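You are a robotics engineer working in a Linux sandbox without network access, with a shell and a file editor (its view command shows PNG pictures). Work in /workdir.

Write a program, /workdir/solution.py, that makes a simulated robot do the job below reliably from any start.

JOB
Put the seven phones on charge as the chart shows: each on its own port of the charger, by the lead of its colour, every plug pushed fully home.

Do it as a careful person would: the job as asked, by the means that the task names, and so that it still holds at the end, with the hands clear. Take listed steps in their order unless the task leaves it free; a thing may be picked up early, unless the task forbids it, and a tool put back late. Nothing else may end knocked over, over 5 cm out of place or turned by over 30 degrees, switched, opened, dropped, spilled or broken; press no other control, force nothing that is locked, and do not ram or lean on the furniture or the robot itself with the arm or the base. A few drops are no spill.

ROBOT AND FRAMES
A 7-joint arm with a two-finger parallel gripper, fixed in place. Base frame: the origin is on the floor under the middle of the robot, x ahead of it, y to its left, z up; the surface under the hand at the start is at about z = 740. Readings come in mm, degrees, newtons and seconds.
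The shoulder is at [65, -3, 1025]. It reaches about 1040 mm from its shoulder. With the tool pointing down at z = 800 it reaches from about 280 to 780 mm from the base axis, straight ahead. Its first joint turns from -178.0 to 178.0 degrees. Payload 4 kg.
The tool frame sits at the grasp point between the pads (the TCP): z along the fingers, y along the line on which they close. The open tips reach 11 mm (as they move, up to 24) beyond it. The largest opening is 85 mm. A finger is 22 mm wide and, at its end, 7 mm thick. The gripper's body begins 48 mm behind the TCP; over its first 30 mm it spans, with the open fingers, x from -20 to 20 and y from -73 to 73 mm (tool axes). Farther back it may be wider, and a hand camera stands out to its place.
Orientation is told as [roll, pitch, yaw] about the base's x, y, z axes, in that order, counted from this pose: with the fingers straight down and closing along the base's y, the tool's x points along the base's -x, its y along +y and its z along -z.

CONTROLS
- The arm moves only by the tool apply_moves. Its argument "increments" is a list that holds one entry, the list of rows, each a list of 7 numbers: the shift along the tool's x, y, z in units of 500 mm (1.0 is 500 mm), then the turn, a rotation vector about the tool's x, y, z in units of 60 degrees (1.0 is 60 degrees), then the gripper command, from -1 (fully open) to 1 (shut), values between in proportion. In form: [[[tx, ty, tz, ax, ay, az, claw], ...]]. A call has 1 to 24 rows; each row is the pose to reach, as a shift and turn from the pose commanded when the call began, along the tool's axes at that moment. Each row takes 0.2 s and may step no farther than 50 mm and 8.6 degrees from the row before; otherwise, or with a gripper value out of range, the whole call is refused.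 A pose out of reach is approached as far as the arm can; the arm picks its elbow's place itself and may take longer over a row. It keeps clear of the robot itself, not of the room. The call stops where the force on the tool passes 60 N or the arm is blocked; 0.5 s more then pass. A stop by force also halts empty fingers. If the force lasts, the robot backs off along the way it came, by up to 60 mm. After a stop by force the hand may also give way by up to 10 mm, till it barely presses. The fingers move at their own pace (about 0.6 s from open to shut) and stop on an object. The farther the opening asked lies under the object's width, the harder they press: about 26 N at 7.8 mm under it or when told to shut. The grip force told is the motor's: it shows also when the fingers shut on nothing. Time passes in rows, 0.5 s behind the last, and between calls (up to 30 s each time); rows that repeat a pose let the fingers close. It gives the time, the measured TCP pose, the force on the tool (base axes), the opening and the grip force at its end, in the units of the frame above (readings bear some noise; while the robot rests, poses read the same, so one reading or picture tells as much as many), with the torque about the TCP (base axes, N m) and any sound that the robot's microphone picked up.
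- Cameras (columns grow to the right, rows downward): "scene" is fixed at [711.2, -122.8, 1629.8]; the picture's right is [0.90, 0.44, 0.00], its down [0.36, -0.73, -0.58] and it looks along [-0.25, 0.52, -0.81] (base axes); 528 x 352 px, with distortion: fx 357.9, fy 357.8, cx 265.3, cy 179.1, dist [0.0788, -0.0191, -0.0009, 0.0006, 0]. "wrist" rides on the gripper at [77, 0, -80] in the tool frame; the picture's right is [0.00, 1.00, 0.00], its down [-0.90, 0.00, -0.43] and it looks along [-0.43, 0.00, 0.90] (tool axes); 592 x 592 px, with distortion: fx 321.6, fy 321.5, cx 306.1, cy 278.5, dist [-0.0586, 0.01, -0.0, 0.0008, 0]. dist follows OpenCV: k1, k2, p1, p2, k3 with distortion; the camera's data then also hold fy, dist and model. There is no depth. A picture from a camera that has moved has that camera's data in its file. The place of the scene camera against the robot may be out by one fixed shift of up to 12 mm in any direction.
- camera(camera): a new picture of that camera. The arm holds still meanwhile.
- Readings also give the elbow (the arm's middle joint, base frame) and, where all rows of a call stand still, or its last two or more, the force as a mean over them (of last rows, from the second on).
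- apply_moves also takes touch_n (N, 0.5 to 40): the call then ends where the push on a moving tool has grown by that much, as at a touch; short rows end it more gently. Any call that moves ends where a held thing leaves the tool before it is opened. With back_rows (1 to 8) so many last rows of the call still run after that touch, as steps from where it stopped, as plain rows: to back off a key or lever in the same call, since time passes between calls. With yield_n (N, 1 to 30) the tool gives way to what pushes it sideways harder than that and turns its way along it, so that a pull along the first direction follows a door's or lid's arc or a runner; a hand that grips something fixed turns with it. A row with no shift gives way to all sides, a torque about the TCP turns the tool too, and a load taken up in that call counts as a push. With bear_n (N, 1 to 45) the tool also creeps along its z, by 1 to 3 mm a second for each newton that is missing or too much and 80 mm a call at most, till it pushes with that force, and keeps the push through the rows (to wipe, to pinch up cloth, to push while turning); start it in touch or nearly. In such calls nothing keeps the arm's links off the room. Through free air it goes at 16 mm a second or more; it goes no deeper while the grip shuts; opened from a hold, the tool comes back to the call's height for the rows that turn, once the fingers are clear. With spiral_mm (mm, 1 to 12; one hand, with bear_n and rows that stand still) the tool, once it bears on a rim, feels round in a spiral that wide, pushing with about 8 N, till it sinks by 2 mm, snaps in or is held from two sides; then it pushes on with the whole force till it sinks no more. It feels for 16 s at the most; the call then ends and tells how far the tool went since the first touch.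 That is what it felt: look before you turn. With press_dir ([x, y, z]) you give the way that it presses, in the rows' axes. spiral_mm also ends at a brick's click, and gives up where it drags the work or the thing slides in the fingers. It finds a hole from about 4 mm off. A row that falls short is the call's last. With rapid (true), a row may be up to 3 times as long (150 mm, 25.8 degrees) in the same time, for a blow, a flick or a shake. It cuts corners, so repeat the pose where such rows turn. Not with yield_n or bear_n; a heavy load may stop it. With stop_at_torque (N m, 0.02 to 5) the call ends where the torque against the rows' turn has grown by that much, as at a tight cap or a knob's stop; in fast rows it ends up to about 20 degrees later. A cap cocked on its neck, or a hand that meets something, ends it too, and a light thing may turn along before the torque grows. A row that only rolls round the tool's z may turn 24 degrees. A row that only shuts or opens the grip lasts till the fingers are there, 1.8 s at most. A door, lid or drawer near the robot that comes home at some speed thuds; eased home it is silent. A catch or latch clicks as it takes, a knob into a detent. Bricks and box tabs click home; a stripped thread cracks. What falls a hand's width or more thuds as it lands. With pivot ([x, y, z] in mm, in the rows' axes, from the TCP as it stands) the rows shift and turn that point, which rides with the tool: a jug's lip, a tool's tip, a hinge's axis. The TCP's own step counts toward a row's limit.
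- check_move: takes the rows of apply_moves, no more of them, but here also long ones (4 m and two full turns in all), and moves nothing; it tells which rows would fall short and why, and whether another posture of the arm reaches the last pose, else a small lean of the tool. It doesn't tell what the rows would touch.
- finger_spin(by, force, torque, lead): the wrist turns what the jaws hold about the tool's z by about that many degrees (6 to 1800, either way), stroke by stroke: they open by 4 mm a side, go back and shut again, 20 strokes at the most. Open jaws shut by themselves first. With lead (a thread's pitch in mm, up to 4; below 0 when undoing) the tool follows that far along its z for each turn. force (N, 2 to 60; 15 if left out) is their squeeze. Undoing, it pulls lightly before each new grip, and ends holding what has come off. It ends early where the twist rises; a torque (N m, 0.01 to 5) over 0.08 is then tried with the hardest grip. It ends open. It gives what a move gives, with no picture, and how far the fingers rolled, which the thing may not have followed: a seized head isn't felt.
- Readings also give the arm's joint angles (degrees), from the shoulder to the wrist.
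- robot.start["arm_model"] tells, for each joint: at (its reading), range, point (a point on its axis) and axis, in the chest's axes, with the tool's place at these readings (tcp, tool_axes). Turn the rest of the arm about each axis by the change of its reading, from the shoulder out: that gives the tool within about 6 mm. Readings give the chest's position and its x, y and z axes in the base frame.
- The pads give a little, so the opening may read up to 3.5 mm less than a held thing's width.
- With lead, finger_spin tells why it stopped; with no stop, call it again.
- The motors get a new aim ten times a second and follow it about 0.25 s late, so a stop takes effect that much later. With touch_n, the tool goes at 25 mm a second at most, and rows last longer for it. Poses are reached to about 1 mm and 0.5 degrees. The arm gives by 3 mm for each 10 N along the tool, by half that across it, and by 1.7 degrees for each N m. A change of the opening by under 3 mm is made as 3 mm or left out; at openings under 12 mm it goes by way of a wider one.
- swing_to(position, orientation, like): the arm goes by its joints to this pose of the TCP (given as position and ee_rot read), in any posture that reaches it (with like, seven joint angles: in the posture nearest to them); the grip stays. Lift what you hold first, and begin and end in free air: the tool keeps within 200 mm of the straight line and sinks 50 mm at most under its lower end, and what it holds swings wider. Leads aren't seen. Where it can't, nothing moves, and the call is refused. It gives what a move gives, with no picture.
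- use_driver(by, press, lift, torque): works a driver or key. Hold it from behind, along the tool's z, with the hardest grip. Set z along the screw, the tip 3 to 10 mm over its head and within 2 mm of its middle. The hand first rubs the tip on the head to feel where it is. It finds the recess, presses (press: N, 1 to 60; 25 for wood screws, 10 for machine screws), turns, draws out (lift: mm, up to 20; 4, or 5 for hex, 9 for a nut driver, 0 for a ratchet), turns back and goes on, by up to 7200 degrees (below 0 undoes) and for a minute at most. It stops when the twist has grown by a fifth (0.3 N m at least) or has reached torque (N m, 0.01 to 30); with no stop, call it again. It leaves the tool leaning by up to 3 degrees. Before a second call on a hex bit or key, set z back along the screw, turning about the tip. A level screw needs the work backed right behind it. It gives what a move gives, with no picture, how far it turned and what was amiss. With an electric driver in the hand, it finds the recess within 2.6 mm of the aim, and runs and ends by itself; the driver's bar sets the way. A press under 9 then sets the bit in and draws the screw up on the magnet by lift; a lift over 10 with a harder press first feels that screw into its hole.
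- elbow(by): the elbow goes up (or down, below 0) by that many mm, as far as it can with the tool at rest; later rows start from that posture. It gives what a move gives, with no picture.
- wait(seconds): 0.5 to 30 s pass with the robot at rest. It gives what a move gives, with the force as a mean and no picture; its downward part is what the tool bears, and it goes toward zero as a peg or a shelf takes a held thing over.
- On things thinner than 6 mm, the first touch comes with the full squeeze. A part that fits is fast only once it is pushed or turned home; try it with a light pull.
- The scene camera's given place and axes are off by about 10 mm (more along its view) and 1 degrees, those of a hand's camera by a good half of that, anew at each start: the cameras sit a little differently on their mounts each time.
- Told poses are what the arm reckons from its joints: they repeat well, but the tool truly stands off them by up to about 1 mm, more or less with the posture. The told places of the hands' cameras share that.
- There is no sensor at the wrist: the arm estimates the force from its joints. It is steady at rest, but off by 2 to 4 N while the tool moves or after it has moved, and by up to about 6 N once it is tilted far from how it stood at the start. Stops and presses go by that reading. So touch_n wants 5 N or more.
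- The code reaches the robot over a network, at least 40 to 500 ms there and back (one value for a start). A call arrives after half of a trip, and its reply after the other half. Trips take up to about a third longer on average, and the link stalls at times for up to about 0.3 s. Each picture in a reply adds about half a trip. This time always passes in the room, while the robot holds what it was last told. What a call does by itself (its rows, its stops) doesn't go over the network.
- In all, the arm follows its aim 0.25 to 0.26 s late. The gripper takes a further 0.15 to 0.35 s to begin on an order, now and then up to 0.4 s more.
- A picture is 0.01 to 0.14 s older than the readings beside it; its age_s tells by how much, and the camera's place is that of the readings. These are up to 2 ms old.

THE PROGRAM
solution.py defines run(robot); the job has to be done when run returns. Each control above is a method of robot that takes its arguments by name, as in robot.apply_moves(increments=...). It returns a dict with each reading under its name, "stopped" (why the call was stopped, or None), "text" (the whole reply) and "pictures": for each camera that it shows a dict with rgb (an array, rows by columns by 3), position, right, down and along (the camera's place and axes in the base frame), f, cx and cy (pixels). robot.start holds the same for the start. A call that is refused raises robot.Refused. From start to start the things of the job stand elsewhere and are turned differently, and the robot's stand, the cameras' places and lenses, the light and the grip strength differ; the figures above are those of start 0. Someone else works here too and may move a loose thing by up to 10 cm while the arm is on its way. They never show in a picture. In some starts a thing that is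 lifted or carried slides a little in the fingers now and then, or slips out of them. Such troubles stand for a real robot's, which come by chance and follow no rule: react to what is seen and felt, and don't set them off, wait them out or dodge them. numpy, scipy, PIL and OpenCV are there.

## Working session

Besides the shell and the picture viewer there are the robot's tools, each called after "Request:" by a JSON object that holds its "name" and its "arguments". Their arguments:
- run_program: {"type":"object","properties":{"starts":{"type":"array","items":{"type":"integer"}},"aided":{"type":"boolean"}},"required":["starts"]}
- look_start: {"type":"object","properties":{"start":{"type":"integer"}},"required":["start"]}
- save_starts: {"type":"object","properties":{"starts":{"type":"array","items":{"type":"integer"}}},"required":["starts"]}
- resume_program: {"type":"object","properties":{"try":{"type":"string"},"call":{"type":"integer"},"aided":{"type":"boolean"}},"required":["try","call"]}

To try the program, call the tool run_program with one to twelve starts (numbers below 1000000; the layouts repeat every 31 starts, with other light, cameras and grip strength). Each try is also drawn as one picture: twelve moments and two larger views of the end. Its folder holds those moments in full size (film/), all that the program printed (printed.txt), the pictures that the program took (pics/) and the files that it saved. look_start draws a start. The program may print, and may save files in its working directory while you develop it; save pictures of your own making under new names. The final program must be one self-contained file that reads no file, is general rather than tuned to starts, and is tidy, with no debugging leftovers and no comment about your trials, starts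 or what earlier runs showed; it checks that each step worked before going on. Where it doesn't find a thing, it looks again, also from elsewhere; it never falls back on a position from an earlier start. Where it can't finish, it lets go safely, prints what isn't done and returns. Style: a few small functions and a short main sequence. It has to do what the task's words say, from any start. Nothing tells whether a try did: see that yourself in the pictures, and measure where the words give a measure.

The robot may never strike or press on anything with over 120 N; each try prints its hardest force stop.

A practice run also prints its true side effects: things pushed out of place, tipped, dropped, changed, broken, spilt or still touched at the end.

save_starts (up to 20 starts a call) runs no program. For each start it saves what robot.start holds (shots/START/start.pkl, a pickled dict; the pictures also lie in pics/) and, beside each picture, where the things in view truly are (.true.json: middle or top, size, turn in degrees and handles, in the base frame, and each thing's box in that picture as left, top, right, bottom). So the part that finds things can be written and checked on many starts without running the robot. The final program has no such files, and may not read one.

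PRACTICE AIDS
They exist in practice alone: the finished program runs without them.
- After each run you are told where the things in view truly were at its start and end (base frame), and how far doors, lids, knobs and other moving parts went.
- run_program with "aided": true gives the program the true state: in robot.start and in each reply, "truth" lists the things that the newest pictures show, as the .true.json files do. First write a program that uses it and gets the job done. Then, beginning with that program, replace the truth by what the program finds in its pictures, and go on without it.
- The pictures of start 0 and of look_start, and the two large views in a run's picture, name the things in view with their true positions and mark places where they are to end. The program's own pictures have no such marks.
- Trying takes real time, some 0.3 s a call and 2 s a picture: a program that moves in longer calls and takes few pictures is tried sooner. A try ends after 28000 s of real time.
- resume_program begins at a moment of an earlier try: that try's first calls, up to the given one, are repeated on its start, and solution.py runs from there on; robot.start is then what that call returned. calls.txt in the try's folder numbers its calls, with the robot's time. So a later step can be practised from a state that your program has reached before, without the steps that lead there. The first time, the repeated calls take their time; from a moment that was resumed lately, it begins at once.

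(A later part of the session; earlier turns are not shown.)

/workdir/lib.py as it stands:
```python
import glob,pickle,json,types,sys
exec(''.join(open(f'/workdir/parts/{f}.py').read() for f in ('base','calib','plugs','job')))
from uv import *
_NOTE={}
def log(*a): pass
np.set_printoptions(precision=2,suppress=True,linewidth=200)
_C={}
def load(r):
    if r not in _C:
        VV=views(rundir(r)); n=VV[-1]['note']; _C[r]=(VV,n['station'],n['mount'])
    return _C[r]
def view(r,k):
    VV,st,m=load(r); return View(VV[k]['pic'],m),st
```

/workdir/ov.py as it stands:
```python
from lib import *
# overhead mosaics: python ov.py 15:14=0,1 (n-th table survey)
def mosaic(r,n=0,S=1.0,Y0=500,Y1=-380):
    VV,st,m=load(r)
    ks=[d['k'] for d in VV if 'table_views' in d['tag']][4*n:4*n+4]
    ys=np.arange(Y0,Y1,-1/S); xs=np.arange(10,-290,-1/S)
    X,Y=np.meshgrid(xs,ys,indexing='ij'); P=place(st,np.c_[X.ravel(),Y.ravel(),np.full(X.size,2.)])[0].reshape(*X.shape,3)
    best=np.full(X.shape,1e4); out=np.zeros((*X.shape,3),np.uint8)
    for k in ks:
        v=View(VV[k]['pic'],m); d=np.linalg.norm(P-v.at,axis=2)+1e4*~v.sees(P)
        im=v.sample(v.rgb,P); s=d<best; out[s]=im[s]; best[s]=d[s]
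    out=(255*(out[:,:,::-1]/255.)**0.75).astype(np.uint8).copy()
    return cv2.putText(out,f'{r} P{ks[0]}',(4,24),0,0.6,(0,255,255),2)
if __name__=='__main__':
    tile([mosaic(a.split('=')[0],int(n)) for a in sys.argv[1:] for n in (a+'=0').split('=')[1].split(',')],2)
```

```bash
cd /workdir && python lc.py 17:44
```

```text
17:44 9:redS. -186,257,35 SET | 11:redW. -147,211,14 SET | 13:yelR. -89,217,-14 SET | 15:yelW. -93,173,-10 SET | 17:bluS. -69,56,23 SET | 19:bluW. -47,16,19 way-5,-8 SET | 21:blaS. -122,-291,-8 SET | 23:blaW. -113,-246,-8 way-5,0 SET | 25:greR. -63,-189,18 SET | 27:greW. -78,-148,17 SET | 29:oraS. -197,-141,-67 SET | 31:oraW. -50,-31,-8 | 32:oraW. -50,-31,-9 way-5,0 SET | 34:whiS. -66,403,-1 p-15 SET | 40:bluS. -78,124,57 SET | 42:bluW. -34,114,58 way10,8 w0.0 | 44:bluW. -27,111,54 way0,8 SET [re/ye 378 0.91] [ye/re 365 0.67] HOOKre-ye | 54:redW. -35,274,13 SET | 56:yelR. -68,252,17 | 57:yelR. -68,251,18 SET | 59:redW. -92,204,-1 SET | 61:yelR. -69,294,20 | 62:yelR. -69,294,20 way0,-4 low(0:4.5) low(-38:-0.4) SET | 64:redW. -90,245,2 SET | 70:bluS. -59,145,40 way-5,8 low(0:4.6) low(-38:0.0) SET | 72:oraS. -60,-141,-45 SET | 74:oraW. -30,-96,-47 SET | 76:bluW. -39,140,42 way-5,-8 SET | 82:oraW. -37,-116,-41 SET | 84:oraS. -53,-144,-36 SET | 86:bluW. -43,137,35 way-5,-8 SET | 88:bluS. -75,149,47 SET [bl/ye 22 0.0] [bl/gr 385 0.77] [gr/bl 386 0.8] HOOKbl-gr | 102:blaW. -57,-269,-2 SET | 104:greR. -55,-227,2 SET | 106:blaW. -90,-206,9 way0,-4 SET | 108:greR. -53,-267,-2 SET | 110:blaW. -90,-247,-3 way0,-4 SET | 116:oraW. -37,-105,-41 p-10 SET | 118:oraS. -52,-144,-37 SET | 120:bluW. -33,128,34 p-10 way-10,-8 low(0:5.1) low(-38:0.4) SET | 126:oraW. -33,-110,-46 p-20 SET | 128:oraS. -52,-143,-39 SET | 130:bluW. -30,133,34 way-5,-8 low(0:7.3) low(-38:-0.1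) DOWN[0.16, -4.75, 0.42] | 132:bluW. -30,133,34 way-5,-8 low(0:5.7) low(-38:0.5) DOWN[-0.59, -4.07, -0.1] | 134:bluW. -30,133,33 DRAW40 [-70 102.] [-261.8 0 0.] low(0:2.2) low(-38:1.6) w0.0 | 136:bluW. -60,175,42 | 141:bluW. -42,167,34 way0,-8 low(0:3.6) low(-38:0.7) w0.0 | 143:bluW. -33,180,37 way-15,-8 low(0:3.3) low(-38:-0.2) SET | 145:bluS. -35,197,56 way0,4 SET | 153:whiS> -83,391,-4 p-15 P3.2* | 156:blaS> -62,-308,-1 P4.3* | 159:bluW> -34,162,18 way0,4 low(0:3.4) low(-38:3.6) low(-58:0.9) w0.0 | 161:bluW> -17,210,66 | 162:bluW> -17,210,67 p-20 DRAW40 [-25 170.] [83.1 -25 0.] way-10,-8 w2.4 | 164:bluW> -82,190,16 way10,-4 low(0:3.1) low(-38:3.2) low(32:3.0) low(-58:0.1) w1.3 | 166:bluW> -34,217,31 | 167:bluW> -34,217,30 way15,20 low(0:3.8) low(-38:4.0) low(-58:-0.8) w0.0 | 169:bluW> -26,242,40 | 170:bluW> -27,241,40 p-10 DRAW40 [-65 204.] [95.9 0 0.] way-5,0 w2.9 | 172:bluW> -70,222,14 low(0:2.8) low(-38:2.9) low(32:-0.6) !slip LOST | 174:yelW> -70,252,20 | 175:yelW> -71,251,19 tilt(-8 z3.5 0.89) low(0:4.0) low(-38:0.2) FF-0.9/1 FF-1.2/-0 FF-1.2/-0 !slip FF2.2/1 LOST | 178:yelW> -22,50,-29 SET | 180:yelW> -122,186,14 P3.9* | 183:redW> -59,286,13 P3.1* | 186:whiW> -67,359,2 FT3.3/-4 P3.3* | 189:oraW> -45,-26,-49 p-20 | 190:oraW> -45,-26,-50 way-5,0 P2.9* | 193:greW> -55,-188,2 P2.6* | 196:blaW> -46,-266,-1 P3.2* | 203:greR> -53,-223,-39 P4.4* | 206:oraS> -85,-72,-55 way-20,4
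```

```bash
cd /workdir && python ov.py 17:44=0,1,2,3 17:41=0,1 && grep -n "60 N\|passes\|force on the tool pass" runs/017_start44/moves.txt | cut -c1-420
```

```text
1284:849 t1345.3 n4 [278.9, 568.5, 772.4] [0.2, -0.2, 78.8] F[0.3, 1.7, 0.4] T[-0.32, -0.03, 0.18] w0.0 g23.6 J[86.3, 60.0, 37.9, 69.5, -37.3, 62.1, -146.8] ['mean force: [-0.07, -0.53, 2.86]', 'stops so far: 1, the hardest at 60 N', 'stopped in row 1: the force on the tool passed its limit at 60 N (the readings are from after the stop); the commanded pose is now the measured one'] {}
1286:850 t1347.0 n3 [279.6, 569.0, 772.1] [0.1, -0.2, 78.8] F[0.2, 1.3, 0.2] T[-0.29, -0.09, 0.19] w24.0 g0.0 J[86.2, 60.1, 37.9, 69.3, -37.3, 62.3, -146.8] ['mean force: [0.02, 1.1, 0.1]', 'stops so far: 1, the hardest at 60 N'] {}
1287:851 t1349.8 n7 [279.3, 569.4, 844.5] [0.1, -0.2, 78.8] F[0.6, 1.4, -0.3] T[-0.38, 0.13, 0.13] w24.0 g0.0 J[86.6, 54.7, 39.8, 66.2, -34.0, 69.9, -149.2] ['stops so far: 1, the hardest at 60 N'] {}
1289:852 t1351.3 n2 [277.8, 569.5, 837.3] [0.0, 0.0, 78.9] F[-0.5, 1.9, 0.1] T[-0.43, -0.03, 0.3] w84.8 g0.1 J[86.7, 55.3, 39.6, 66.3, -34.1, 69.5, -149.3] ['stops so far: 1, the hardest at 60 N'] {}
1292:854 t1353.1 n3 [210.0, 583.2, 837.6] [0.0, 0.0, 78.9] F[-0.3, 0.5, -0.6] T[-0.07, -0.04, 0.26] w84.8 g0.0 J[93.7, 54.4, 39.6, 68.4, -33.8, 68.3, -155.3] ['stops so far: 1, the hardest at 60 N'] {}
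1296:856 t1355.8 n3 [281.7, 569.4, 838.5] [0.1, 0.2, 82.1] F[0.3, 0.9, -1.4] T[-0.37, 0.22, 0.27] w0.0 g24.4 J[85.6, 55.2, 38.1, 65.5, -32.8, 69.6, -146.6] ['stops so far: 1, the hardest at 60 N'] {}
1297:857 t1356.8 n2 [281.5, 569.8, 810.4] [0.1, 0.1, 82.2] F[0.0, 1.7, -2.0] T[-0.38, 0.01, 0.14] w0.0 g24.2 J[86.0, 57.4, 38.5, 67.0, -34.9, 66.8, -145.2] ['stops so far: 1, the hardest at 60 N'] {}
1298:858 t1359.0 n6 [281.2, 569.3, 775.1] [0.1, 0.2, 82.1] F[0.2, -0.5, -1.9] T[-0.01, 0.1, 0.27] w0.0 g24.2 J[85.7, 60.0, 37.3, 68.4, -36.1, 63.1, -144.3] ['stops so far: 1, the hardest at 60 N'] {'touch_n': 10}
1299:859 t1360.5 n4 [275.7, 584.9, 775.3] [0.1, 0.2, 82.1] F[0.3, 0.9, -1.8] T[-0.33, 0.0, 0.18] w0.0 g24.2 J[85.8, 61.5, 37.3, 64.5, -36.0, 65.1, -146.5] ['stops so far: 1, the hardest at 60 N'] {'touch_n': 10}
1300:860 t1361.7 n1 [275.8, 584.9, 775.3] [0.1, 0.2, 82.1] F[0.3, 0.8, -1.8] T[-0.33, 0.01, 0.18] w24.0 g0.0 J[85.8, 61.5, 37.3, 64.5, -36.0, 65.0, -146.5] ['mean force: [0.27, 0.76, -1.76]', 'stops so far: 1, the hardest at 60 N'] {}
1301:861 t1363.1 n2 [276.3, 585.2, 772.2] [0.1, 0.3, 82.1] F[0.2, 0.4, 1.3] T[-0.29, -0.01, 0.14] w24.0 g0.2 J[85.7, 61.8, 37.2, 64.4, -36.1, 64.9, -146.5] ['stops so far: 1, the hardest at 60 N', "stopped in row 2: the force on the tool changed by as much as was asked; the commanded pose now lies on the row's line, as far along as the tool got"] {'touch_n': 8}
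1303:862 t1363.9 n1 [275.2, 583.9, 776.8] [0.1, 0.2, 82.1] F[-0.8, -0.1, 0.0] T[-0.09, -0.14, 0.09] w24.0 g0.0 J[85.9, 61.2, 37.3, 64.9, -35.9, 64.9, -146.5] ['stops so far: 1, the hardest at 60 N'] {}
1304:863 t1366.0 n7 [269.8, 546.8, 776.2] [0.1, 0.1, 82.1] F[0.7, 0.7, -2.0] T[-0.25, 0.16, 0.12] w24.0 g0.0 J[87.2, 57.1, 36.8, 75.3, -35.9, 59.4, -142.6] ['stops so far: 1, the hardest at 60 N'] {}
1305:864 t1367.0 n2 [269.7, 546.8, 768.7] [0.1, 0.3, 82.1] F[-0.3, 1.9, 0.2] T[-0.4, -0.06, 0.18] w24.0 g0.1 J[87.1, 57.8, 36.6, 75.3, -36.2, 58.8, -142.5] ['stops so far: 1, the hardest at 60 N'] {'touch_n': 8}
1307:865 t1369.6 n10 [275.2, 584.0, 769.1] [0.1, 0.2, 82.1] F[0.5, 0.5, -0.7] T[-0.37, 0.11, 0.23] w24.0 g0.0 J[85.7, 61.8, 36.7, 65.0, -35.8, 64.1, -146.5] ['stops so far: 1, the hardest at 60 N'] {'touch_n': 8}
1309:866 t1371.5 n4 [275.2, 584.0, 769.5] [0.1, 0.2, 82.1] F[0.4, 1.9, 0.3] T[-0.5, 0.12, 0.27] w16.8 g30.1 J[85.7, 61.7, 36.7, 65.0, -35.9, 64.1, -146.5] ['mean force: [0.45, 1.41, -0.02]', 'stops so far: 1, the hardest at 60 N'] {}
1311:867 t1372.9 n4 [275.3, 583.9, 824.3] [0.1, 0.2, 82.1] F[1.3, 2.1, -2.9] T[-0.57, 0.17, 0.07] w16.8 g29.8 J[85.9, 57.6, 37.9, 62.9, -33.6, 69.8, -148.1] ['stops so far: 1, the hardest at 60 N'] {}
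1312:868 t1374.7 n5 [295.3, 501.3, 824.3] [0.2, -0.3, 44.9] F[0.6, 0.9, -1.3] T[-0.32, -0.08, 0.2] w16.3 g30.1 J[89.0, 51.7, 45.8, 82.4, -39.6, 62.4, -170.9] ['stops so far: 1, the hardest at 60 N'] {}
1313:869 t1377.5 n10 [295.6, 502.1, 769.9] [0.1, -0.3, 44.9] F[0.1, 1.1, -0.7] T[-0.2, 0.07, 0.28] w16.3 g29.3 J[88.2, 56.6, 43.9, 84.1, -43.7, 57.0, -168.0] ['stops so far: 1, the hardest at 60 N'] {'touch_n': 8}
1315:870 t1379.1 n3 [295.5, 501.9, 769.8] [0.1, -0.3, 44.9] F[0.4, 1.0, -1.1] T[-0.18, 0.09, 0.3] w24.3 g0.0 J[88.2, 56.6, 43.9, 84.1, -43.7, 57.0, -168.0] ['mean force: [0.3, 1.08, -0.96]', 'stops so far: 1, the hardest at 60 N'] {}
1316:871 t1381.2 n7 [295.4, 501.3, 844.6] [0.1, -0.3, 45.0] F[-0.4, 0.5, -2.3] T[-0.17, 0.06, 0.18] w24.3 g0.0 J[89.6, 50.4, 47.3, 81.3, -38.7, 64.9, -171.4] ['stops so far: 1, the hardest at 60 N'] {}
1318:872 t1383.6 n9 [251.0, 587.2, 837.6] [0.0, 0.0, 98.9] F[0.4, 0.8, -1.4] T[-0.24, 0.08, 0.18] w85.1 g0.1 J[86.9, 55.0, 33.9, 63.9, -29.3, 68.9, -135.4] ['stops so far: 1, the hardest at 60 N'] {}
1321:874 t1385.4 n3 [182.1, 576.3, 838.4] [-0.4, -0.3, 98.9] F[1.1, -0.2, -0.6] T[-0.06, 0.21, 0.15] w85.1 g0.1 J[95.6, 51.6, 35.7, 72.5, -30.1, 64.7, -139.0] ['stops so far: 1, the hardest at 60 N'] {}
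1325:876 t1387.7 n3 [258.5, 593.1, 837.5] [-0.3, -0.2, 100.9] F[-0.3, 1.5, -0.8] T[-0.5, 0.01, 0.27] w0.0 g22.7 J[86.2, 55.9, 34.3, 62.0, -29.7, 69.7, -133.4] ['stops so far: 1, the hardest at 60 N'] {}
1326:877 t1388.8 n2 [258.3, 593.4, 810.4] [-0.3, -0.2, 100.9] F[0.5, 0.7, 1.1] T[-0.27, 0.05, 0.32] w0.0 g23.2 J[86.1, 57.8, 33.5, 63.4, -30.5, 66.6, -132.8] ['stops so far: 1, the hardest at 60 N'] {}
1327:878 t1390.9 n6 [258.6, 593.6, 775.7] [-0.3, -0.2, 100.9] F[0.3, 1.8, -1.8] T[-0.33, -0.06, 0.26] w0.0 g22.6 J[85.8, 60.4, 32.5, 64.6, -31.4, 62.9, -132.1] ['stops so far: 1, the hardest at 60 N'] {'touch_n': 10}
1328:879 t1391.8 n1 [261.8, 593.5, 775.5] [-0.3, -0.2, 100.9] F[1.9, -0.8, -0.8] T[-0.12, 0.28, 0.24] w0.0 g23.2 J[85.4, 60.5, 32.5, 64.2, -31.4, 63.1, -131.9] ['stops so far: 1, the hardest at 60 N'] {'touch_n': 10}
1329:880 t1393.5 n1 [261.8, 593.6, 775.6] [-0.3, -0.2, 100.9] F[1.9, -0.8, -0.8] T[-0.13, 0.29, 0.24] w22.1 g0.0 J[85.4, 60.5, 32.5, 64.2, -31.4, 63.1, -131.9] ['mean force: [1.88, -0.84, -0.75]', 'stops so far: 1, the hardest at 60 N'] {}
1330:881 t1395.3 n2 [262.7, 594.2, 769.2] [-0.3, -0.2, 100.9] F[1.0, 1.1, -0.7] T[-0.31, 0.13, 0.34] w22.1 g0.1 J[85.2, 61.1, 32.3, 64.2, -31.6, 62.5, -131.7] ['stops so far: 1, the hardest at 60 N'] {'touch_n': 8}
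1332:882 t1396.3 n1 [262.6, 594.1, 769.1] [-0.3, -0.2, 100.9] F[1.1, 1.1, -0.7] T[-0.3, 0.12, 0.34] w22.1 g0.0 J[85.3, 61.1, 32.2, 64.2, -31.6, 62.5, -131.8] ['mean force: [1.07, 1.09, -0.68]', 'stops so far: 1, the hardest at 60 N'] {'touch_n': 8}
1334:883 t1398.2 n4 [262.6, 594.2, 769.1] [-0.3, -0.2, 100.9] F[0.2, 1.1, -0.5] T[-0.32, 0.0, 0.33] w13.6 g30.0 J[85.3, 61.1, 32.2, 64.2, -31.6, 62.5, -131.8] ['mean force: [0.44, 1.12, -0.51]', 'stops so far: 1, the hardest at 60 N'] {}
1336:884 t1399.8 n4 [262.5, 593.6, 823.9] [-0.3, -0.2, 100.9] F[0.7, 0.8, -0.9] T[-0.29, -0.16, 0.12] w13.6 g30.0 J[85.5, 57.0, 33.4, 62.2, -29.6, 68.2, -133.1] ['stops so far: 1, the hardest at 60 N'] {}
1337:885 t1402.8 n8 [279.8, 545.0, 823.5] [0.0, -0.4, 45.1] F[1.2, 1.4, -1.9] T[-0.31, 0.08, 0.41] w13.6 g29.7 J[91.0, 56.1, 48.2, 73.9, -41.9, 67.4, -175.3] ['stops so far: 1, the hardest at 60 N'] {}
1338:886 t1405.9 n10 [280.5, 545.2, 774.6] [0.0, -0.4, 45.1] F[2.4, 0.3, 1.2] T[-0.12, 0.32, 0.28] w13.6 g30.3 J[90.2, 59.8, 45.8, 75.6, -44.2, 62.2, -173.7] ['stops so far: 1, the hardest at 60 N', "stopped in row 10: the force on the tool changed by as much as was asked; the commanded pose now lies on the row's line, as far along as the tool got"] {'touch_n': 8}
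1340:887 t1407.7 n3 [280.6, 545.2, 774.6] [0.0, -0.4, 45.1] F[2.6, 0.5, 0.0] T[-0.13, 0.31, 0.27] w21.6 g0.0 J[90.2, 59.8, 45.8, 75.6, -44.2, 62.2, -173.7] ['mean force: [2.58, 0.55, 0.43]', 'stops so far: 1, the hardest at 60 N'] {}
1341:888 t1409.7 n6 [280.4, 544.6, 844.9] [0.0, -0.5, 45.1] F[1.0, -0.3, -1.0] T[-0.02, 0.13, 0.09] w21.6 g0.1 J[91.8, 55.0, 50.5, 73.0, -42.1, 70.2, -175.2] ['stops so far: 1, the hardest at 60 N'] {}
1342:889 t1412.9 n9 [66.4, 643.9, 948.9] [-0.1, -0.2, 102.5] F[1.9, 0.3, 0.1] T[-0.25, 0.1, 0.21] w85.1 g0.0 J[102.0, 54.0, 39.0, 44.5, -30.6, 88.5, -153.4] ['stops so far: 1, the hardest at 60 N'] {}
1344:891 t1415.1 n6 [227.2, 501.9, 956.2] [0.3, 10.1, 83.9] F[0.1, 1.7, -1.5] T[-0.25, 0.09, 0.24] w85.1 g0.1 J[93.3, 46.2, 45.8, 64.4, -26.6, 89.9, -148.9] ['stops so far: 1, the hardest at 60 N'] {}
1346:893 t1418.1 n7 [392.1, 330.1, 955.4] [0.2, 10.0, 57.5] F[0.9, 2.3, -2.3] T[-0.41, 0.06, 0.4] w85.1 g0.0 J[75.4, 40.6, 54.2, 80.2, -27.0, 83.9, -143.4] ['stops so far: 1, the hardest at 60 N'] {}
1348:895 t1420.3 n7 [561.0, 160.0, 954.6] [0.1, 10.1, 30.0] F[1.2, -0.5, 0.1] T[-0.46, 0.18, 0.33] w85.1 g0.0 J[43.5, 48.8, 56.1, 65.7, -33.0, 91.9, -144.2] ['stops so far: 1, the hardest at 60 N'] {}
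1357:897 t1428.9 n5 [566.1, 272.0, 868.3] [-0.1, 9.9, 39.9] F[0.3, 0.7, -0.4] T[-0.2, -0.12, 0.29] w85.1 g0.1 J[49.5, 58.8, 51.7, 59.6, -37.6, 87.0, -146.6] ['stops so far: 1, the hardest at 60 N'] {}
1359:899 t1430.4 n3 [502.1, 209.6, 869.0] [0.2, 9.9, 37.4] F[0.8, 2.5, 0.3] T[-0.42, 0.16, 0.44] w85.1 g0.1 J[54.8, 49.9, 54.1, 82.8, -35.0, 76.2, -139.8] ['stops so far: 1, the hardest at 60 N'] {}
1365:901 t1434.7 n8 [293.5, 452.5, 930.4] [-0.1, 0.2, 37.1] F[0.4, 0.7, -1.1] T[-0.17, -0.04, 0.27] w85.1 g0.0 J[97.0, 44.8, 64.3, 84.8, -40.8, 76.3, -172.4] ['stops so far: 1, the hardest at 60 N'] {}
1366:902 t1439.7 n22 [294.6, 451.8, 930.4] [-0.1, -0.1, -159.3] F[1.3, 0.9, 0.9] T[-0.24, 0.19, 0.23] w85.1 g0.1 J[76.4, 33.6, 23.1, 84.2, -14.0, 65.1, -30.2] ['stops so far: 1, the hardest at 60 N'] {}
1367:903 t1444.7 n22 [293.5, 452.4, 930.2] [0.1, -0.1, 3.8] F[1.4, 0.8, -1.3] T[-0.04, 0.3, 0.26] w85.1 g0.0 J[51.8, 34.0, -17.9, 83.3, 11.1, 64.2, 112.2] ['stops so far: 1, the hardest at 60 N'] {}
1368:904 t1446.3 n5 [294.1, 451.6, 930.2] [0.2, 0.0, 40.7] F[0.2, -0.5, 0.6] T[-0.15, -0.09, 0.04] w85.1 g0.0 J[46.5, 35.5, -26.8, 83.0, 16.6, 65.3, 144.8] ['stops so far: 1, the hardest at 60 N'] {}
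1369:905 t1448.8 n9 [83.5, 695.4, 837.2] [0.0, -14.9, 40.9] F[1.8, 2.2, 0.1] T[-0.26, 0.16, 0.24] w85.1 g0.0 J[86.9, 58.2, -16.0, 54.6, 29.2, 62.1, 114.0] ['stops so far: 1, the hardest at 60 N'] {}
1372:907 t1450.7 n3 [129.3, 642.3, 837.8] [0.1, -15.0, 40.9] F[0.9, 1.5, -0.5] T[-0.28, 0.13, 0.12] w85.1 g0.0 J[80.8, 50.9, -16.4, 70.9, 30.4, 53.0, 113.4] ['stops so far: 1, the hardest at 60 N'] {}
1376:909 t1453.0 n3 [84.6, 694.6, 837.6] [0.1, -14.8, 40.8] F[0.6, 0.4, -0.7] T[-0.27, -0.26, 0.28] w0.0 g24.8 J[86.4, 58.2, -16.8, 54.7, 29.7, 62.1, 113.8] ['stops so far: 1, the hardest at 60 N'] {}
1377:910 t1454.0 n2 [84.7, 695.0, 812.9] [0.1, -14.8, 40.8] F[1.7, 0.4, 1.7] T[-0.22, 0.34, 0.29] w0.0 g24.4 J[86.5, 59.8, -16.4, 56.0, 30.3, 59.4, 112.7] ['stops so far: 1, the hardest at 60 N'] {}
1378:911 t1456.1 n6 [84.2, 695.1, 777.6] [0.1, -14.8, 40.8] F[-0.1, 0.3, 0.3] T[-0.27, 0.04, 0.17] w0.0 g24.2 J[86.7, 62.4, -15.7, 57.2, 31.3, 55.8, 111.2] ['stops so far: 1, the hardest at 60 N'] {'touch_n': 10}
1379:912 t1457.3 n1 [84.1, 695.0, 778.1] [0.1, -14.8, 40.8] F[-0.4, 0.8, 0.2] T[-0.36, 0.03, 0.16] w22.1 g0.1 J[86.7, 62.3, -15.7, 57.2, 31.3, 55.8, 111.3] ['mean force: [-0.22, 0.81, 0.21]', 'stops so far: 1, the hardest at 60 N'] {}
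1380:913 t1458.6 n3 [84.0, 694.8, 767.2] [0.1, -14.8, 40.8] F[-0.8, 2.9, 0.0] T[-0.53, -0.06, 0.04] w22.1 g0.0 J[86.7, 63.1, -15.5, 57.5, 31.5, 54.8, 110.8] ['stops so far: 1, the hardest at 60 N'] {'touch_n': 8}
1382:914 t1459.4 n1 [83.9, 695.2, 767.8] [0.1, -14.8, 40.8] F[0.1, 2.5, 0.2] T[-0.49, 0.1, 0.07] w22.1 g0.0 J[86.7, 63.1, -15.5, 57.5, 31.5, 54.8, 110.8] ['mean force: [0.14, 2.54, 0.27]', 'stops so far: 1, the hardest at 60 N'] {'touch_n': 8}
1384:915 t1461.4 n4 [83.9, 695.2, 767.8] [0.1, -14.8, 40.8] F[-0.1, 2.5, 0.2] T[-0.47, 0.05, 0.06] w13.6 g30.3 J[86.7, 63.1, -15.5, 57.5, 31.5, 54.8, 110.8] ['mean force: [-0.01, 2.52, 0.24]', 'stops so far: 1, the hardest at 60 N'] {}
1386:916 t1462.9 n4 [84.8, 695.1, 823.2] [0.2, -14.7, 40.8] F[-0.5, -0.3, -2.3] T[0.0, -0.15, 0.11] w13.6 g30.0 J[86.2, 59.2, -17.1, 55.4, 30.5, 60.6, 113.0] ['stops so far: 1, the hardest at 60 N'] {}
1387:917 t1464.1 n3 [121.9, 730.9, 823.1] [0.0, -14.6, 44.5] F[0.2, 0.3, -0.2] T[-0.22, 0.07, 0.16] w13.6 g29.8 J[83.5, 64.6, -18.9, 43.3, 30.3, 65.5, 123.3] ['stops so far: 1, the hardest at 60 N'] {}
1388:918 t1465.7 n5 [122.3, 730.7, 802.1] [0.0, -14.8, 44.5] F[0.7, 1.8, -0.1] T[-0.43, 0.08, 0.31] w13.6 g30.1 J[83.5, 65.8, -18.5, 44.7, 30.8, 63.0, 122.4] ['stops so far: 1, the hardest at 60 N'] {'touch_n': 8}
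1390:920 t1467.6 n5 [130.2, 739.5, 800.8] [0.0, -14.7, 44.5] F[0.1, 0.8, 0.8] T[-0.23, -0.02, 0.23] w13.6 g30.4 J[83.2, 67.5, -18.7, 40.9, 30.6, 64.7, 124.2] ['stops so far: 1, the hardest at 60 N'] {'touch_n': 8}
1391:921 t1468.4 n1 [130.7, 739.3, 800.4] [0.0, -14.7, 44.5] F[-0.9, 0.8, 0.0] T[-0.23, -0.17, 0.17] w13.6 g30.2 J[83.2, 67.5, -18.7, 41.0, 30.6, 64.6, 124.1] ['stops so far: 1, the hardest at 60 N'] {}
1392:922 t1469.3 n1 [129.7, 739.2, 800.5] [0.0, -14.7, 44.5] F[0.4, 1.2, 0.9] T[-0.26, 0.03, 0.21] w13.6 g30.3 J[83.2, 67.5, -18.7, 41.1, 30.7, 64.5, 124.0] ['stops so far: 1, the hardest at 60 N'] {}
1394:923 t1472.5 n13 [132.5, 743.4, 801.1] [0.0, -14.6, 44.5] F[-0.2, -2.1, 0.1] T[-0.24, 0.19, 0.18] w13.6 g29.8 J[83.3, 68.4, -18.8, 38.7, 30.4, 65.9, 125.0] ['stops so far: 1, the hardest at 60 N'] {'touch_n': 8}
1396:924 t1474.9 n9 [137.8, 749.8, 800.8] [-0.4, -13.5, 45.3] F[-9.7, -19.1, 5.4] T[-0.58, -0.01, 0.07] w13.6 g29.8 J[83.2, 71.0, -19.5, 32.6, 29.8, 69.8, 128.4] ['heard: snap', 'stops so far: 1, the hardest at 60 N'] {'touch_n': 25}
1398:925 t1476.0 n2 [137.7, 748.9, 800.5] [0.1, -14.7, 45.2] F[-0.9, -2.7, -1.0] T[-0.12, 0.1, 0.34] w13.6 g29.6 J[83.0, 69.4, -19.1, 36.7, 30.4, 66.5, 126.7] ['stops so far: 1, the hardest at 60 N'] {}
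1399:926 t1477.6 n3 [139.5, 749.4, 800.7] [0.1, -14.6, 44.7] F[-0.4, -0.3, -1.6] T[-0.22, 0.0, 0.33] w18.4 g0.0 J[82.9, 69.6, -19.0, 36.1, 30.3, 66.9, 126.5] ['mean force: [-0.54, -1.11, -1.17]', 'stops so far: 1, the hardest at 60 N'] {}
1400:927 t1479.1 n4 [140.2, 750.0, 845.4] [0.1, -14.6, 44.7] F[1.4, 2.2, -2.0] T[-0.4, 0.14, 0.23] w18.4 g0.0 J[83.2, 67.4, -19.6, 32.6, 29.7, 72.2, 128.3] ['stops so far: 1, the hardest at 60 N'] {}
1402:928 t1483.8 n17 [596.3, 218.4, 837.0] [0.1, 0.0, 45.0] F[-0.8, 1.5, -2.1] T[-0.47, -0.14, 0.29] w85.1 g0.1 J[-0.3, 57.0, -48.3, 72.5, 42.2, 68.4, 175.4] ['stops so far: 1, the hardest at 60 N'] {}
1405:930 t1486.4 n3 [547.6, 267.8, 837.3] [0.1, 0.0, 45.0] F[-1.0, 1.5, 0.5] T[-0.41, -0.4, 0.12] w85.1 g0.1 J[4.7, 54.6, -48.2, 78.2, 41.7, 65.6, 167.0] ['stops so far: 1, the hardest at 60 N'] {}
1409:932 t1488.6 n3 [598.4, 217.1, 837.1] [0.1, 0.1, 43.8] F[0.2, 1.4, -1.1] T[-0.25, 0.05, -0.02] w0.0 g19.7 J[-0.2, 57.1, -47.9, 71.9, 41.8, 68.7, 174.8] ['stops so far: 1, the hardest at 60 N'] {}
< truncated lines 70-318 >
... 16.5, 55.2, 162.8] ['stops so far: 1, the hardest at 60 N'] {'touch_n': 8}
1826:1217 t1925.4 n1 [426.7, 446.1, 802.0] [0.1, -0.1, 44.8] F[-0.5, 3.7, -1.6] T[-0.73, -0.1, 0.26] w16.3 g29.8 J[41.3, 51.6, -17.5, 75.4, 16.5, 55.4, 162.8] ['stops so far: 1, the hardest at 60 N'] {}
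1828:1218 t1928.7 n13 [430.3, 449.8, 801.9] [0.1, 0.1, 44.8] F[-0.7, -2.9, -0.4] T[-0.33, 0.26, 0.12] w16.3 g30.1 J[41.4, 52.3, -17.5, 73.7, 16.5, 56.5, 163.1] ['stops so far: 1, the hardest at 60 N'] {'touch_n': 8}
1830:1219 t1931.5 n11 [437.4, 456.3, 801.6] [-0.1, 1.8, 45.0] F[-15.8, -16.3, 2.5] T[-0.87, 0.22, 0.15] w16.3 g29.6 J[41.8, 54.7, -17.7, 68.5, 16.4, 61.1, 164.1] ['heard: snap', 'stops so far: 1, the hardest at 60 N'] {'touch_n': 25}
1832:1220 t1932.7 n3 [436.9, 455.8, 801.2] [-0.1, 0.3, 44.9] F[-2.0, -1.3, -2.9] T[-0.5, 0.0, 0.14] w16.3 g29.9 J[41.6, 53.5, -17.8, 71.1, 16.8, 58.1, 163.4] ['stops so far: 1, the hardest at 60 N'] {}
1833:1221 t1934.2 n3 [437.6, 457.3, 802.5] [0.1, -0.1, 44.9] F[-1.4, 0.4, -1.5] T[-0.17, -0.26, 0.26] w21.6 g0.1 J[41.5, 53.3, -17.8, 71.3, 16.8, 57.8, 163.4] ['mean force: [-1.3, -0.08, -1.52]', 'stops so far: 1, the hardest at 60 N'] {}
1834:1222 t1935.6 n4 [437.9, 457.5, 845.0] [0.1, -0.1, 44.9] F[0.6, 1.7, -0.7] T[-0.3, 0.19, 0.1] w21.6 g0.0 J[41.0, 50.4, -19.0, 69.1, 16.3, 63.0, 163.9] ['stops so far: 1, the hardest at 60 N'] {}
1836:1223 t1937.2 n5 [517.8, 309.1, 838.7] [0.1, 0.0, 45.9] F[0.4, 1.6, -0.8] T[-0.35, 0.12, 0.19] w85.1 g0.1 J[14.2, 50.3, -37.5, 79.3, 32.2, 61.2, 168.6] ['stops so far: 1, the hardest at 60 N'] {}
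1839:1225 t1939.0 n3 [468.0, 357.5, 839.3] [-0.1, 0.1, 45.9] F[0.9, 2.2, -0.3] T[-0.34, 0.05, 0.21] w85.1 g0.0 J[21.1, 49.1, -37.3, 81.6, 32.0, 60.1, 160.9] ['stops so far: 1, the hardest at 60 N'] {}
1843:1227 t1941.3 n3 [517.5, 309.5, 838.7] [0.1, 0.1, 46.9] F[1.7, 0.2, 0.9] T[-0.12, 0.36, 0.43] w0.0 g24.0 J[14.1, 50.5, -38.1, 79.2, 32.7, 61.5, 169.2] ['stops so far: 1, the hardest at 60 N'] {}
1844:1228 t1942.3 n2 [517.2, 309.4, 811.2] [0.0, 0.1, 46.9] F[-0.8, 3.6, 0.1] T[-0.65, -0.13, 0.34] w0.0 g24.3 J[14.5, 52.6, -37.0, 80.6, 34.2, 58.3, 168.1] ['stops so far: 1, the hardest at 60 N'] {}
1845:1229 t1944.5 n6 [516.5, 309.5, 775.3] [0.0, 0.1, 46.9] F[0.3, 1.6, 0.0] T[-0.38, 0.06, 0.27] w0.0 g24.4 J[15.1, 55.5, -35.5, 81.9, 36.1, 54.3, 166.6] ['stops so far: 1, the hardest at 60 N'] {'touch_n': 10}
1846:1230 t1945.8 n1 [516.6, 309.5, 775.5] [0.0, 0.1, 46.9] F[0.3, 1.6, -0.1] T[-0.37, 0.06, 0.27] w24.0 g0.1 J[15.1, 55.5, -35.5, 81.9, 36.1, 54.3, 166.6] ['mean force: [0.35, 1.56, -0.09]', 'stops so far: 1, the hardest at 60 N'] {}
1847:1231 t1946.8 n2 [516.8, 309.6, 768.4] [0.0, 0.1, 46.9] F[0.4, 0.8, -1.4] T[-0.36, 0.17, 0.19] w24.0 g0.1 J[15.3, 56.2, -35.2, 82.0, 36.5, 53.6, 166.4] ['stops so far: 1, the hardest at 60 N'] {'touch_n': 8}
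1849:1232 t1947.7 n1 [516.9, 309.7, 768.2] [0.0, 0.1, 46.9] F[0.4, 0.3, -1.6] T[-0.29, 0.17, 0.21] w24.0 g0.1 J[15.3, 56.2, -35.2, 82.0, 36.5, 53.6, 166.4] ['mean force: [0.34, 0.3, -1.59]', 'stops so far: 1, the hardest at 60 N'] {'touch_n': 8}
1851:1233 t1949.5 n4 [517.0, 309.7, 768.2] [0.0, 0.1, 46.9] F[0.4, 0.3, -1.6] T[-0.3, 0.17, 0.21] w16.3 g29.7 J[15.3, 56.2, -35.2, 82.0, 36.5, 53.6, 166.4] ['mean force: [0.37, 0.3, -1.57]', 'stops so far: 1, the hardest at 60 N'] {}
1853:1234 t1950.9 n4 [516.8, 309.6, 823.7] [0.0, 0.1, 46.8] F[-0.3, 0.3, -0.7] T[-0.23, 0.03, 0.3] w16.3 g29.5 J[14.1, 51.7, -37.9, 80.1, 33.9, 59.9, 168.3] ['stops so far: 1, the hardest at 60 N'] {}
1854:1235 t1952.9 n7 [436.8, 419.2, 823.7] [-0.2, 0.1, 45.0] F[1.1, 0.8, -1.2] T[-0.18, 0.14, 0.12] w16.3 g29.4 J[29.3, 52.7, -36.8, 77.2, 33.2, 61.1, 153.7] ['stops so far: 1, the hardest at 60 N'] {}
1855:1236 t1954.7 n5 [436.7, 418.9, 802.3] [-0.1, 0.1, 45.0] F[0.9, 1.3, -1.0] T[-0.42, 0.04, 0.26] w16.3 g29.5 J[30.0, 54.0, -34.9, 78.2, 33.1, 58.2, 153.7] ['stops so far: 1, the hardest at 60 N'] {'touch_n': 8}
1857:1238 t1956.5 n5 [445.0, 427.5, 800.7] [-0.1, 0.2, 45.0] F[0.8, 1.3, -1.4] T[-0.49, -0.09, 0.31] w16.3 g29.9 J[30.6, 55.4, -34.8, 75.2, 33.1, 59.6, 154.5] ['stops so far: 1, the hardest at 60 N'] {'touch_n': 8}
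1859:1239 t1959.8 n13 [449.0, 430.5, 800.8] [-0.2, 0.3, 45.0] F[-0.6, -1.7, -0.4] T[-0.56, 0.06, 0.3] w16.3 g29.9 J[30.9, 56.0, -34.8, 73.6, 33.0, 60.7, 155.0] ['stops so far: 1, the hardest at 60 N'] {'touch_n': 8}
1861:1240 t1962.6 n11 [456.1, 437.2, 800.6] [-0.3, 2.0, 45.0] F[-14.5, -18.2, 7.2] T[-0.48, 0.23, 0.25] w16.3 g30.2 J[31.9, 58.2, -34.8, 68.5, 32.5, 64.8, 156.7] ['heard: snap', 'stops so far: 1, the hardest at 60 N'] {'touch_n': 25}
1863:1241 t1963.9 n3 [455.6, 436.8, 800.2] [-0.3, 0.5, 44.9] F[-1.5, -2.0, -2.1] T[-0.46, -0.08, 0.3] w16.3 g29.7 J[31.4, 57.1, -34.8, 71.0, 33.0, 62.2, 155.7] ['stops so far: 1, the hardest at 60 N'] {}
1864:1242 t1965.5 n3 [456.3, 438.7, 801.2] [-0.1, -0.2, 44.9] F[1.3, -0.1, -1.2] T[-0.19, -0.13, 0.19] w21.1 g0.1 J[31.3, 56.8, -34.8, 71.5, 33.2, 61.3, 155.5] ['mean force: [0.09, -0.64, -1.26]', 'stops so far: 1, the hardest at 60 N'] {}
1865:1243 t1966.9 n4 [456.5, 438.2, 844.4] [0.0, -0.2, 45.0] F[1.0, -0.5, -0.8] T[0.1, 0.15, 0.11] w21.6 g0.1 J[30.8, 53.8, -36.4, 69.4, 31.6, 66.2, 156.8] ['stops so far: 1, the hardest at 60 N'] {}
1867:1244 t1968.9 n6 [575.6, 252.5, 838.7] [0.0, 0.0, 45.0] F[1.0, 1.4, -0.7] T[-0.33, 0.06, 0.23] w85.1 g0.1 J[4.7, 55.0, -44.6, 73.7, 38.9, 66.5, 172.9] ['stops so far: 1, the hardest at 60 N'] {}
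1870:1246 t1970.7 n3 [525.5, 302.2, 839.0] [-0.1, 0.0, 45.0] F[-0.4, 1.4, -1.4] T[-0.19, -0.18, 0.25] w85.1 g0.1 J[10.4, 52.9, -44.5, 78.5, 38.5, 64.1, 164.7] ['stops so far: 1, the hardest at 60 N'] {}
1874:1248 t1973.4 n3 [579.2, 260.8, 838.6] [0.2, 0.1, 43.8] F[1.2, 1.5, -1.6] T[-0.42, 0.17, 0.35] w0.0 g22.0 J[5.9, 55.7, -44.3, 71.8, 38.5, 67.4, 172.1] ['stops so far: 1, the hardest at 60 N'] {}
1875:1249 t1974.6 n2 [579.2, 260.7, 810.8] [0.2, 0.1, 43.9] F[0.6, 1.1, -0.9] T[-0.32, 0.0, 0.38] w0.0 g21.9 J[6.1, 57.7, -43.2, 73.2, 39.8, 64.3, 171.1] ['stops so far: 1, the hardest at 60 N'] {}
1876:1250 t1976.6 n6 [579.0, 260.8, 775.7] [0.2, 0.1, 43.9] F[0.6, 1.4, -0.3] T[-0.49, 0.01, 0.32] w0.0 g22.0 J[6.5, 60.4, -41.8, 74.4, 41.5, 60.7, 169.9] ['stops so far: 1, the hardest at 60 N'] {'touch_n': 10}
1877:1251 t1977.8 n1 [579.0, 260.8, 776.0] [0.1, 0.1, 43.9] F[0.6, 1.3, -0.2] T[-0.49, 0.0, 0.33] w24.0 g0.0 J[6.5, 60.4, -41.8, 74.4, 41.5, 60.7, 169.9] ['mean force: [0.61, 1.33, -0.24]', 'stops so far: 1, the hardest at 60 N'] {}
1878:1252 t1979.0 n2 [578.9, 260.5, 768.4] [0.2, 0.2, 43.9] F[1.0, 1.8, -0.1] T[-0.51, 0.05, 0.32] w24.0 g0.1 J[6.6, 61.0, -41.5, 74.6, 41.9, 59.9, 169.7] ['stops so far: 1, the hardest at 60 N'] {'touch_n': 8}
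1880:1253 t1979.9 n1 [579.1, 260.6, 768.9] [0.1, 0.1, 43.9] F[1.0, 1.8, -0.2] T[-0.51, 0.04, 0.32] w24.0 g0.0 J[6.6, 61.0, -41.5, 74.6, 41.9, 59.9, 169.7] ['mean force: [1.0, 1.82, -0.12]', 'stops so far: 1, the hardest at 60 N'] {'touch_n': 8}
1882:1254 t1981.7 n4 [579.1, 260.6, 768.9] [0.2, 0.1, 43.9] F[0.9, 1.9, 0.1] T[-0.5, 0.04, 0.31] w16.3 g29.2 J[6.6, 61.0, -41.5, 74.6, 41.9, 59.9, 169.7] ['mean force: [0.95, 1.85, -0.06]', 'stops so far: 1, the hardest at 60 N'] {}
1884:1255 t1983.2 n4 [579.1, 260.8, 824.5] [0.2, 0.1, 43.8] F[-0.1, 0.0, -1.5] T[-0.13, 0.07, 0.27] w16.3 g29.7 J[6.0, 56.7, -43.8, 72.5, 39.2, 65.8, 171.6] ['stops so far: 1, the hardest at 60 N'] {}
1885:1256 t1985.8 n10 [456.0, 398.7, 823.9] [-0.2, 0.1, 44.8] F[-0.7, 0.4, -0.4] T[-0.24, -0.01, 0.34] w16.3 g29.8 J[23.7, 54.5, -43.0, 77.5, 38.6, 63.1, 152.7] ['stops so far: 1, the hardest at 60 N'] {}
1886:1257 t1987.4 n5 [455.4, 399.1, 803.2] [0.0, 0.1, 44.8] F[0.6, 1.7, -0.4] T[-0.33, 0.22, 0.35] w16.3 g29.8 J[24.0, 56.1, -42.2, 78.4, 39.7, 60.8, 151.9] ['stops so far: 1, the hardest at 60 N'] {'touch_n': 8}
1888:1259 t1989.3 n5 [464.4, 407.6, 801.2] [0.0, 0.2, 44.8] F[-1.1, 1.6, 0.2] T[-0.39, -0.23, 0.21] w16.3 g29.2 J[24.7, 57.5, -42.0, 75.3, 39.7, 62.2, 153.0] ['stops so far: 1, the hardest at 60 N'] {'touch_n': 8}
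1890:1260 t1992.5 n13 [468.5, 411.6, 801.6] [-0.1, 0.3, 44.8] F[-0.4, -0.9, -0.5] T[-0.59, 0.11, 0.24] w16.3 g29.5 J[25.2, 58.1, -42.0, 73.7, 39.6, 63.2, 153.5] ['stops so far: 1, the hardest at 60 N'] {'touch_n': 8}
1892:1261 t1995.3 n11 [475.5, 418.1, 801.4] [-0.2, 1.9, 44.9] F[-14.0, -16.6, 5.2] T[-0.67, 0.41, 0.33] w16.3 g29.7 J[26.5, 60.1, -41.9, 68.6, 39.0, 67.1, 155.5] ['heard: snap', 'stops so far: 1, the hardest at 60 N'] {'touch_n': 25}
1894:1262 t1996.6 n3 [475.0, 417.6, 801.0] [-0.1, 0.4, 44.8] F[-0.4, -1.6, -1.6] T[-0.54, 0.16, 0.28] w16.3 g29.4 J[25.8, 59.1, -41.9, 71.1, 39.5, 64.4, 154.4] ['stops so far: 1, the hardest at 60 N'] {}
1895:1263 t1998.2 n3 [475.5, 418.8, 801.8] [0.0, 0.1, 44.8] F[0.7, 0.5, -0.3] T[-0.46, 0.03, 0.3] w21.6 g0.2 J[25.7, 58.9, -41.9, 71.3, 39.6, 64.0, 154.3] ['mean force: [0.5, 0.14, -0.95]', 'stops so far: 1, the hardest at 60 N'] {}
1896:1264 t1999.7 n4 [476.0, 418.5, 845.0] [0.0, 0.0, 44.8] F[1.9, 0.9, -1.7] T[-0.44, 0.37, 0.18] w21.6 g0.0 J[25.4, 55.9, -43.5, 69.1, 37.6, 68.9, 155.8] ['stops so far: 1, the hardest at 60 N'] {}
1897:1265 t2003.0 n13 [39.4, 643.9, 948.5] [-0.1, 0.1, 78.7] F[-0.1, 0.5, -1.3] T[-0.19, 0.08, 0.3] w85.1 g0.0 J[78.3, 58.3, -47.8, 41.6, 39.1, 90.9, 151.0] ['stops so far: 1, the hardest at 60 N'] {}
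1899:1267 t2005.1 n6 [216.6, 505.8, 955.8] [0.1, 10.0, 60.4] F[2.6, 0.7, -0.8] T[-0.22, 0.21, 0.14] w85.1 g0.1 J[50.9, 49.6, -48.7, 62.1, 29.8, 90.3, 147.7] ['stops so far: 1, the hardest at 60 N'] {}
1901:1269 t2007.5 n7 [385.5, 336.3, 955.5] [0.1, 9.8, 33.6] F[0.6, 1.5, -1.3] T[-0.22, 0.03, 0.32] w85.1 g0.0 J[19.5, 40.8, -46.5, 78.0, 24.1, 81.8, 147.5] ['stops so far: 1, the hardest at 60 N'] {}
1903:1271 t2009.9 n7 [558.6, 169.9, 955.8] [-0.1, 10.1, 6.6] F[-0.3, 1.0, -0.5] T[-0.3, -0.05, 0.32] w85.1 g0.1 J[0.3, 46.5, -38.8, 62.9, 22.9, 88.0, 152.2] ['stops so far: 1, the hardest at 60 N'] {}
1911:1273 t2016.7 n5 [541.4, 289.2, 837.0] [0.1, 0.1, 4.8] F[0.3, 1.3, 0.5] T[-0.32, -0.07, 0.42] w85.1 g0.0 J[13.0, 50.6, -34.5, 77.1, 29.8, 61.4, 132.9] ['stops so far: 1, the hardest at 60 N'] {}
1914:1275 t2018.4 n3 [548.1, 218.6, 837.3] [0.1, 0.1, 4.9] F[1.0, 2.1, -0.9] T[-0.35, 0.14, 0.2] w85.1 g0.1 J[4.4, 47.9, -35.4, 83.6, 30.2, 58.2, 138.0] ['stops so far: 1, the hardest at 60 N'] {}
1918:1277 t2021.1 n3 [542.2, 288.7, 837.8] [0.0, -0.2, 5.7] F[0.3, -0.5, -0.7] T[0.03, -0.01, 0.18] w0.0 g23.9 J[12.8, 50.6, -34.9, 77.3, 30.4, 61.3, 133.4] ['stops so far: 1, the hardest at 60 N'] {}
1919:1278 t2022.1 n2 [542.0, 288.1, 810.3] [0.0, -0.1, 5.8] F[-0.6, 1.4, -1.3] T[-0.3, -0.13, 0.34] w0.0 g24.2 J[13.2, 52.7, -33.9, 78.6, 31.7, 58.1, 132.4] ['stops so far: 1, the hardest at 60 N'] {}
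1920:1279 t2024.3 n6 [542.3, 288.5, 775.4] [0.0, -0.2, 5.7] F[-0.8, 1.5, -0.8] T[-0.28, -0.17, 0.34] w0.0 g23.9 J[13.7, 55.6, -32.6, 79.8, 33.3, 54.2, 131.2] ['stops so far: 1, the hardest at 60 N'] {'touch_n': 10}
1921:1280 t2025.5 n1 [542.3, 288.5, 775.4] [0.0, -0.2, 6.2] F[-0.7, 0.8, -0.7] T[-0.15, -0.12, 0.33] w18.9 g0.1 J[13.7, 55.6, -32.7, 79.8, 33.4, 54.2, 131.6] ['mean force: [-0.71, 1.0, -0.7]', 'stops so far: 1, the hardest at 60 N'] {}
1922:1281 t2026.6 n2 [542.5, 288.2, 767.9] [0.0, -0.1, 6.2] F[-0.5, 1.2, -1.8] T[-0.2, -0.12, 0.32] w18.9 g0.1 J[13.8, 56.3, -32.4, 80.0, 33.8, 53.4, 131.3] ['stops so far: 1, the hardest at 60 N'] {'touch_n': 8}
1924:1282 t2027.4 n1 [542.7, 288.1, 768.2] [0.0, -0.2, 6.2] F[-0.5, 1.2, -1.7] T[-0.21, -0.11, 0.32] w18.9 g0.0 J[13.8, 56.2, -32.4, 80.0, 33.8, 53.4, 131.3] ['mean force: [-0.49, 1.16, -1.72]', 'stops so far: 1, the hardest at 60 N'] {'touch_n': 8}
1926:1283 t2029.2 n4 [542.7, 288.2, 768.2] [0.0, -0.2, 6.2] F[-0.6, 1.2, -1.8] T[-0.21, -0.12, 0.31] w10.9 g29.9 J[13.8, 56.2, -32.4, 80.0, 33.8, 53.4, 131.3] ['mean force: [-0.47, 1.17, -1.72]', 'stops so far: 1, the hardest at 60 N'] {}
1928:1284 t2030.7 n4 [542.5, 288.0, 823.4] [0.0, -0.2, 6.2] F[2.4, 1.5, 0.4] T[-0.36, 0.45, 0.13] w10.9 g29.5 J[12.8, 51.7, -34.8, 78.1, 31.4, 59.7, 133.2] ['stops so far: 1, the hardest at 60 N'] {}
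1929:1285 t2032.5 n6 [557.4, 293.0, 823.6] [0.1, 0.0, 44.9] F[0.1, 0.8, -0.6] T[-0.29, -0.06, 0.15] w10.9 g30.5 J[9.5, 56.3, -43.6, 73.7, 39.1, 65.0, 168.5] ['stops so far: 1, the hardest at 60 N'] {}
1930:1286 t2034.1 n5 [556.4, 293.2, 801.9] [0.2, 0.0, 44.8] F[0.7, 1.2, -1.6] T[-0.34, 0.13, 0.31] w10.9 g29.8 J[9.8, 57.8, -42.7, 74.8, 40.1, 62.5, 167.6] ['stops so far: 1, the hardest at 60 N'] {'touch_n': 8}
1932:1288 t2036.1 n5 [565.0, 302.0, 799.8] [0.2, 0.0, 44.8] F[-0.3, 1.7, -0.8] T[-0.41, -0.05, 0.24] w10.9 g29.6 J[10.9, 59.2, -42.6, 71.8, 40.1, 63.8, 168.3] ['stops so far: 1, the hardest at 60 N'] {'touch_n': 8}
1933:1289 t2036.9 n1 [566.3, 302.2, 801.2] [0.2, -0.1, 44.8] F[0.3, 0.4, -0.8] T[-0.27, 0.03, 0.25] w10.9 g29.2 J[10.9, 59.2, -42.6, 71.5, 40.0, 64.0, 168.4] ['stops so far: 1, the hardest at 60 N'] {}
1934:1290 t2037.8 n1 [565.4, 301.9, 801.0] [0.2, 0.0, 44.8] F[-1.3, 0.8, -0.8] T[-0.29, -0.24, 0.28] w10.9 g29.5 J[10.9, 59.1, -42.6, 71.8, 40.1, 63.9, 168.3] ['stops so far: 1, the hardest at 60 N'] {}
1936:1291 t2041.0 n13 [569.9, 305.9, 800.5] [0.2, 0.0, 44.8] F[-0.2, 2.0, -1.5] T[-0.48, -0.02, 0.27] w10.9 g29.9 J[11.5, 59.7, -42.5, 70.1, 40.0, 64.7, 168.8] ['stops so far: 1, the hardest at 60 N'] {'touch_n': 8}
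1938:1292 t2044.2 n13 [580.3, 316.2, 800.0] [0.1, 1.8, 44.9] F[-14.8, -13.0, 3.2] T[-0.55, 0.43, 0.38] w10.9 g29.5 J[13.9, 62.3, -42.1, 63.4, 39.5, 69.5, 170.8] ['heard: snap', 'stops so far: 1, the hardest at 60 N'] {'touch_n': 25}
1940:1293 t2045.3 n2 [579.8, 315.9, 799.6] [0.0, 0.4, 44.9] F[-1.3, -1.1, -0.9] T[-0.39, 0.16, 0.36] w10.9 g30.2 J[13.2, 61.4, -42.2, 65.8, 39.9, 67.1, 169.9] ['stops so far: 1, the hardest at 60 N'] {}
1941:1294 t2046.8 n3 [580.4, 316.9, 801.4] [0.1, 0.2, 44.9] F[0.5, 0.2, -1.6] T[-0.11, 0.07, 0.24] w16.0 g0.0 J[13.1, 61.3, -42.4, 65.7, 39.8, 67.0, 170.0] ['mean force: [-0.25, -0.42, -0.94]', 'stops so far: 1, the hardest at 60 N'] {}
1942:1295 t2048.2 n4 [580.8, 317.5, 844.7] [0.1, 0.1, 44.9] F[0.1, 0.0, -1.9] T[-0.02, 0.04, 0.26] w16.0 g0.0 J[13.0, 58.3, -43.7, 63.4, 38.1, 71.7, 171.3] ['stops so far: 1, the hardest at 60 N'] {}
1944:1296 t2050.4 n8 [413.0, 373.2, 838.1] [-0.1, 0.1, -7.0] F[0.4, 2.4, -1.3] T[-0.52, 0.02, 0.26] w85.1 g0.0 J[27.6, 44.8, -32.3, 88.3, 27.3, 55.1, 104.7] ['stops so far: 1, the hardest at 60 N'] {}
1947:1298 t2052.4 n3 [404.4, 303.1, 838.3] [0.1, 0.0, -7.0] F[1.4, 3.4, 0.8] T[-0.74, 0.23, 0.3] w85.1 g0.0 J[19.6, 39.4, -33.5, 100.1, 27.7, 48.9, 107.3] ['stops so far: 1, the hardest at 60 N'] {}
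1951:1300 t2055.4 n3 [395.8, 379.6, 838.4] [0.0, -0.2, -10.2] F[0.5, 0.6, -1.0] T[-0.28, 0.21, 0.23] w0.0 g24.7 J[29.6, 43.8, -31.8, 90.1, 27.1, 53.9, 99.4] ['stops so far: 1, the hardest at 60 N'] {}
1952:1301 t2056.4 n2 [394.4, 379.7, 810.5] [-0.1, -0.1, -10.1] F[1.3, 1.4, -0.6] T[-0.37, 0.15, 0.41] w0.0 g23.5 J[30.4, 46.2, -30.6, 91.5, 28.7, 50.3, 98.0] ['stops so far: 1, the hardest at 60 N'] {}
```

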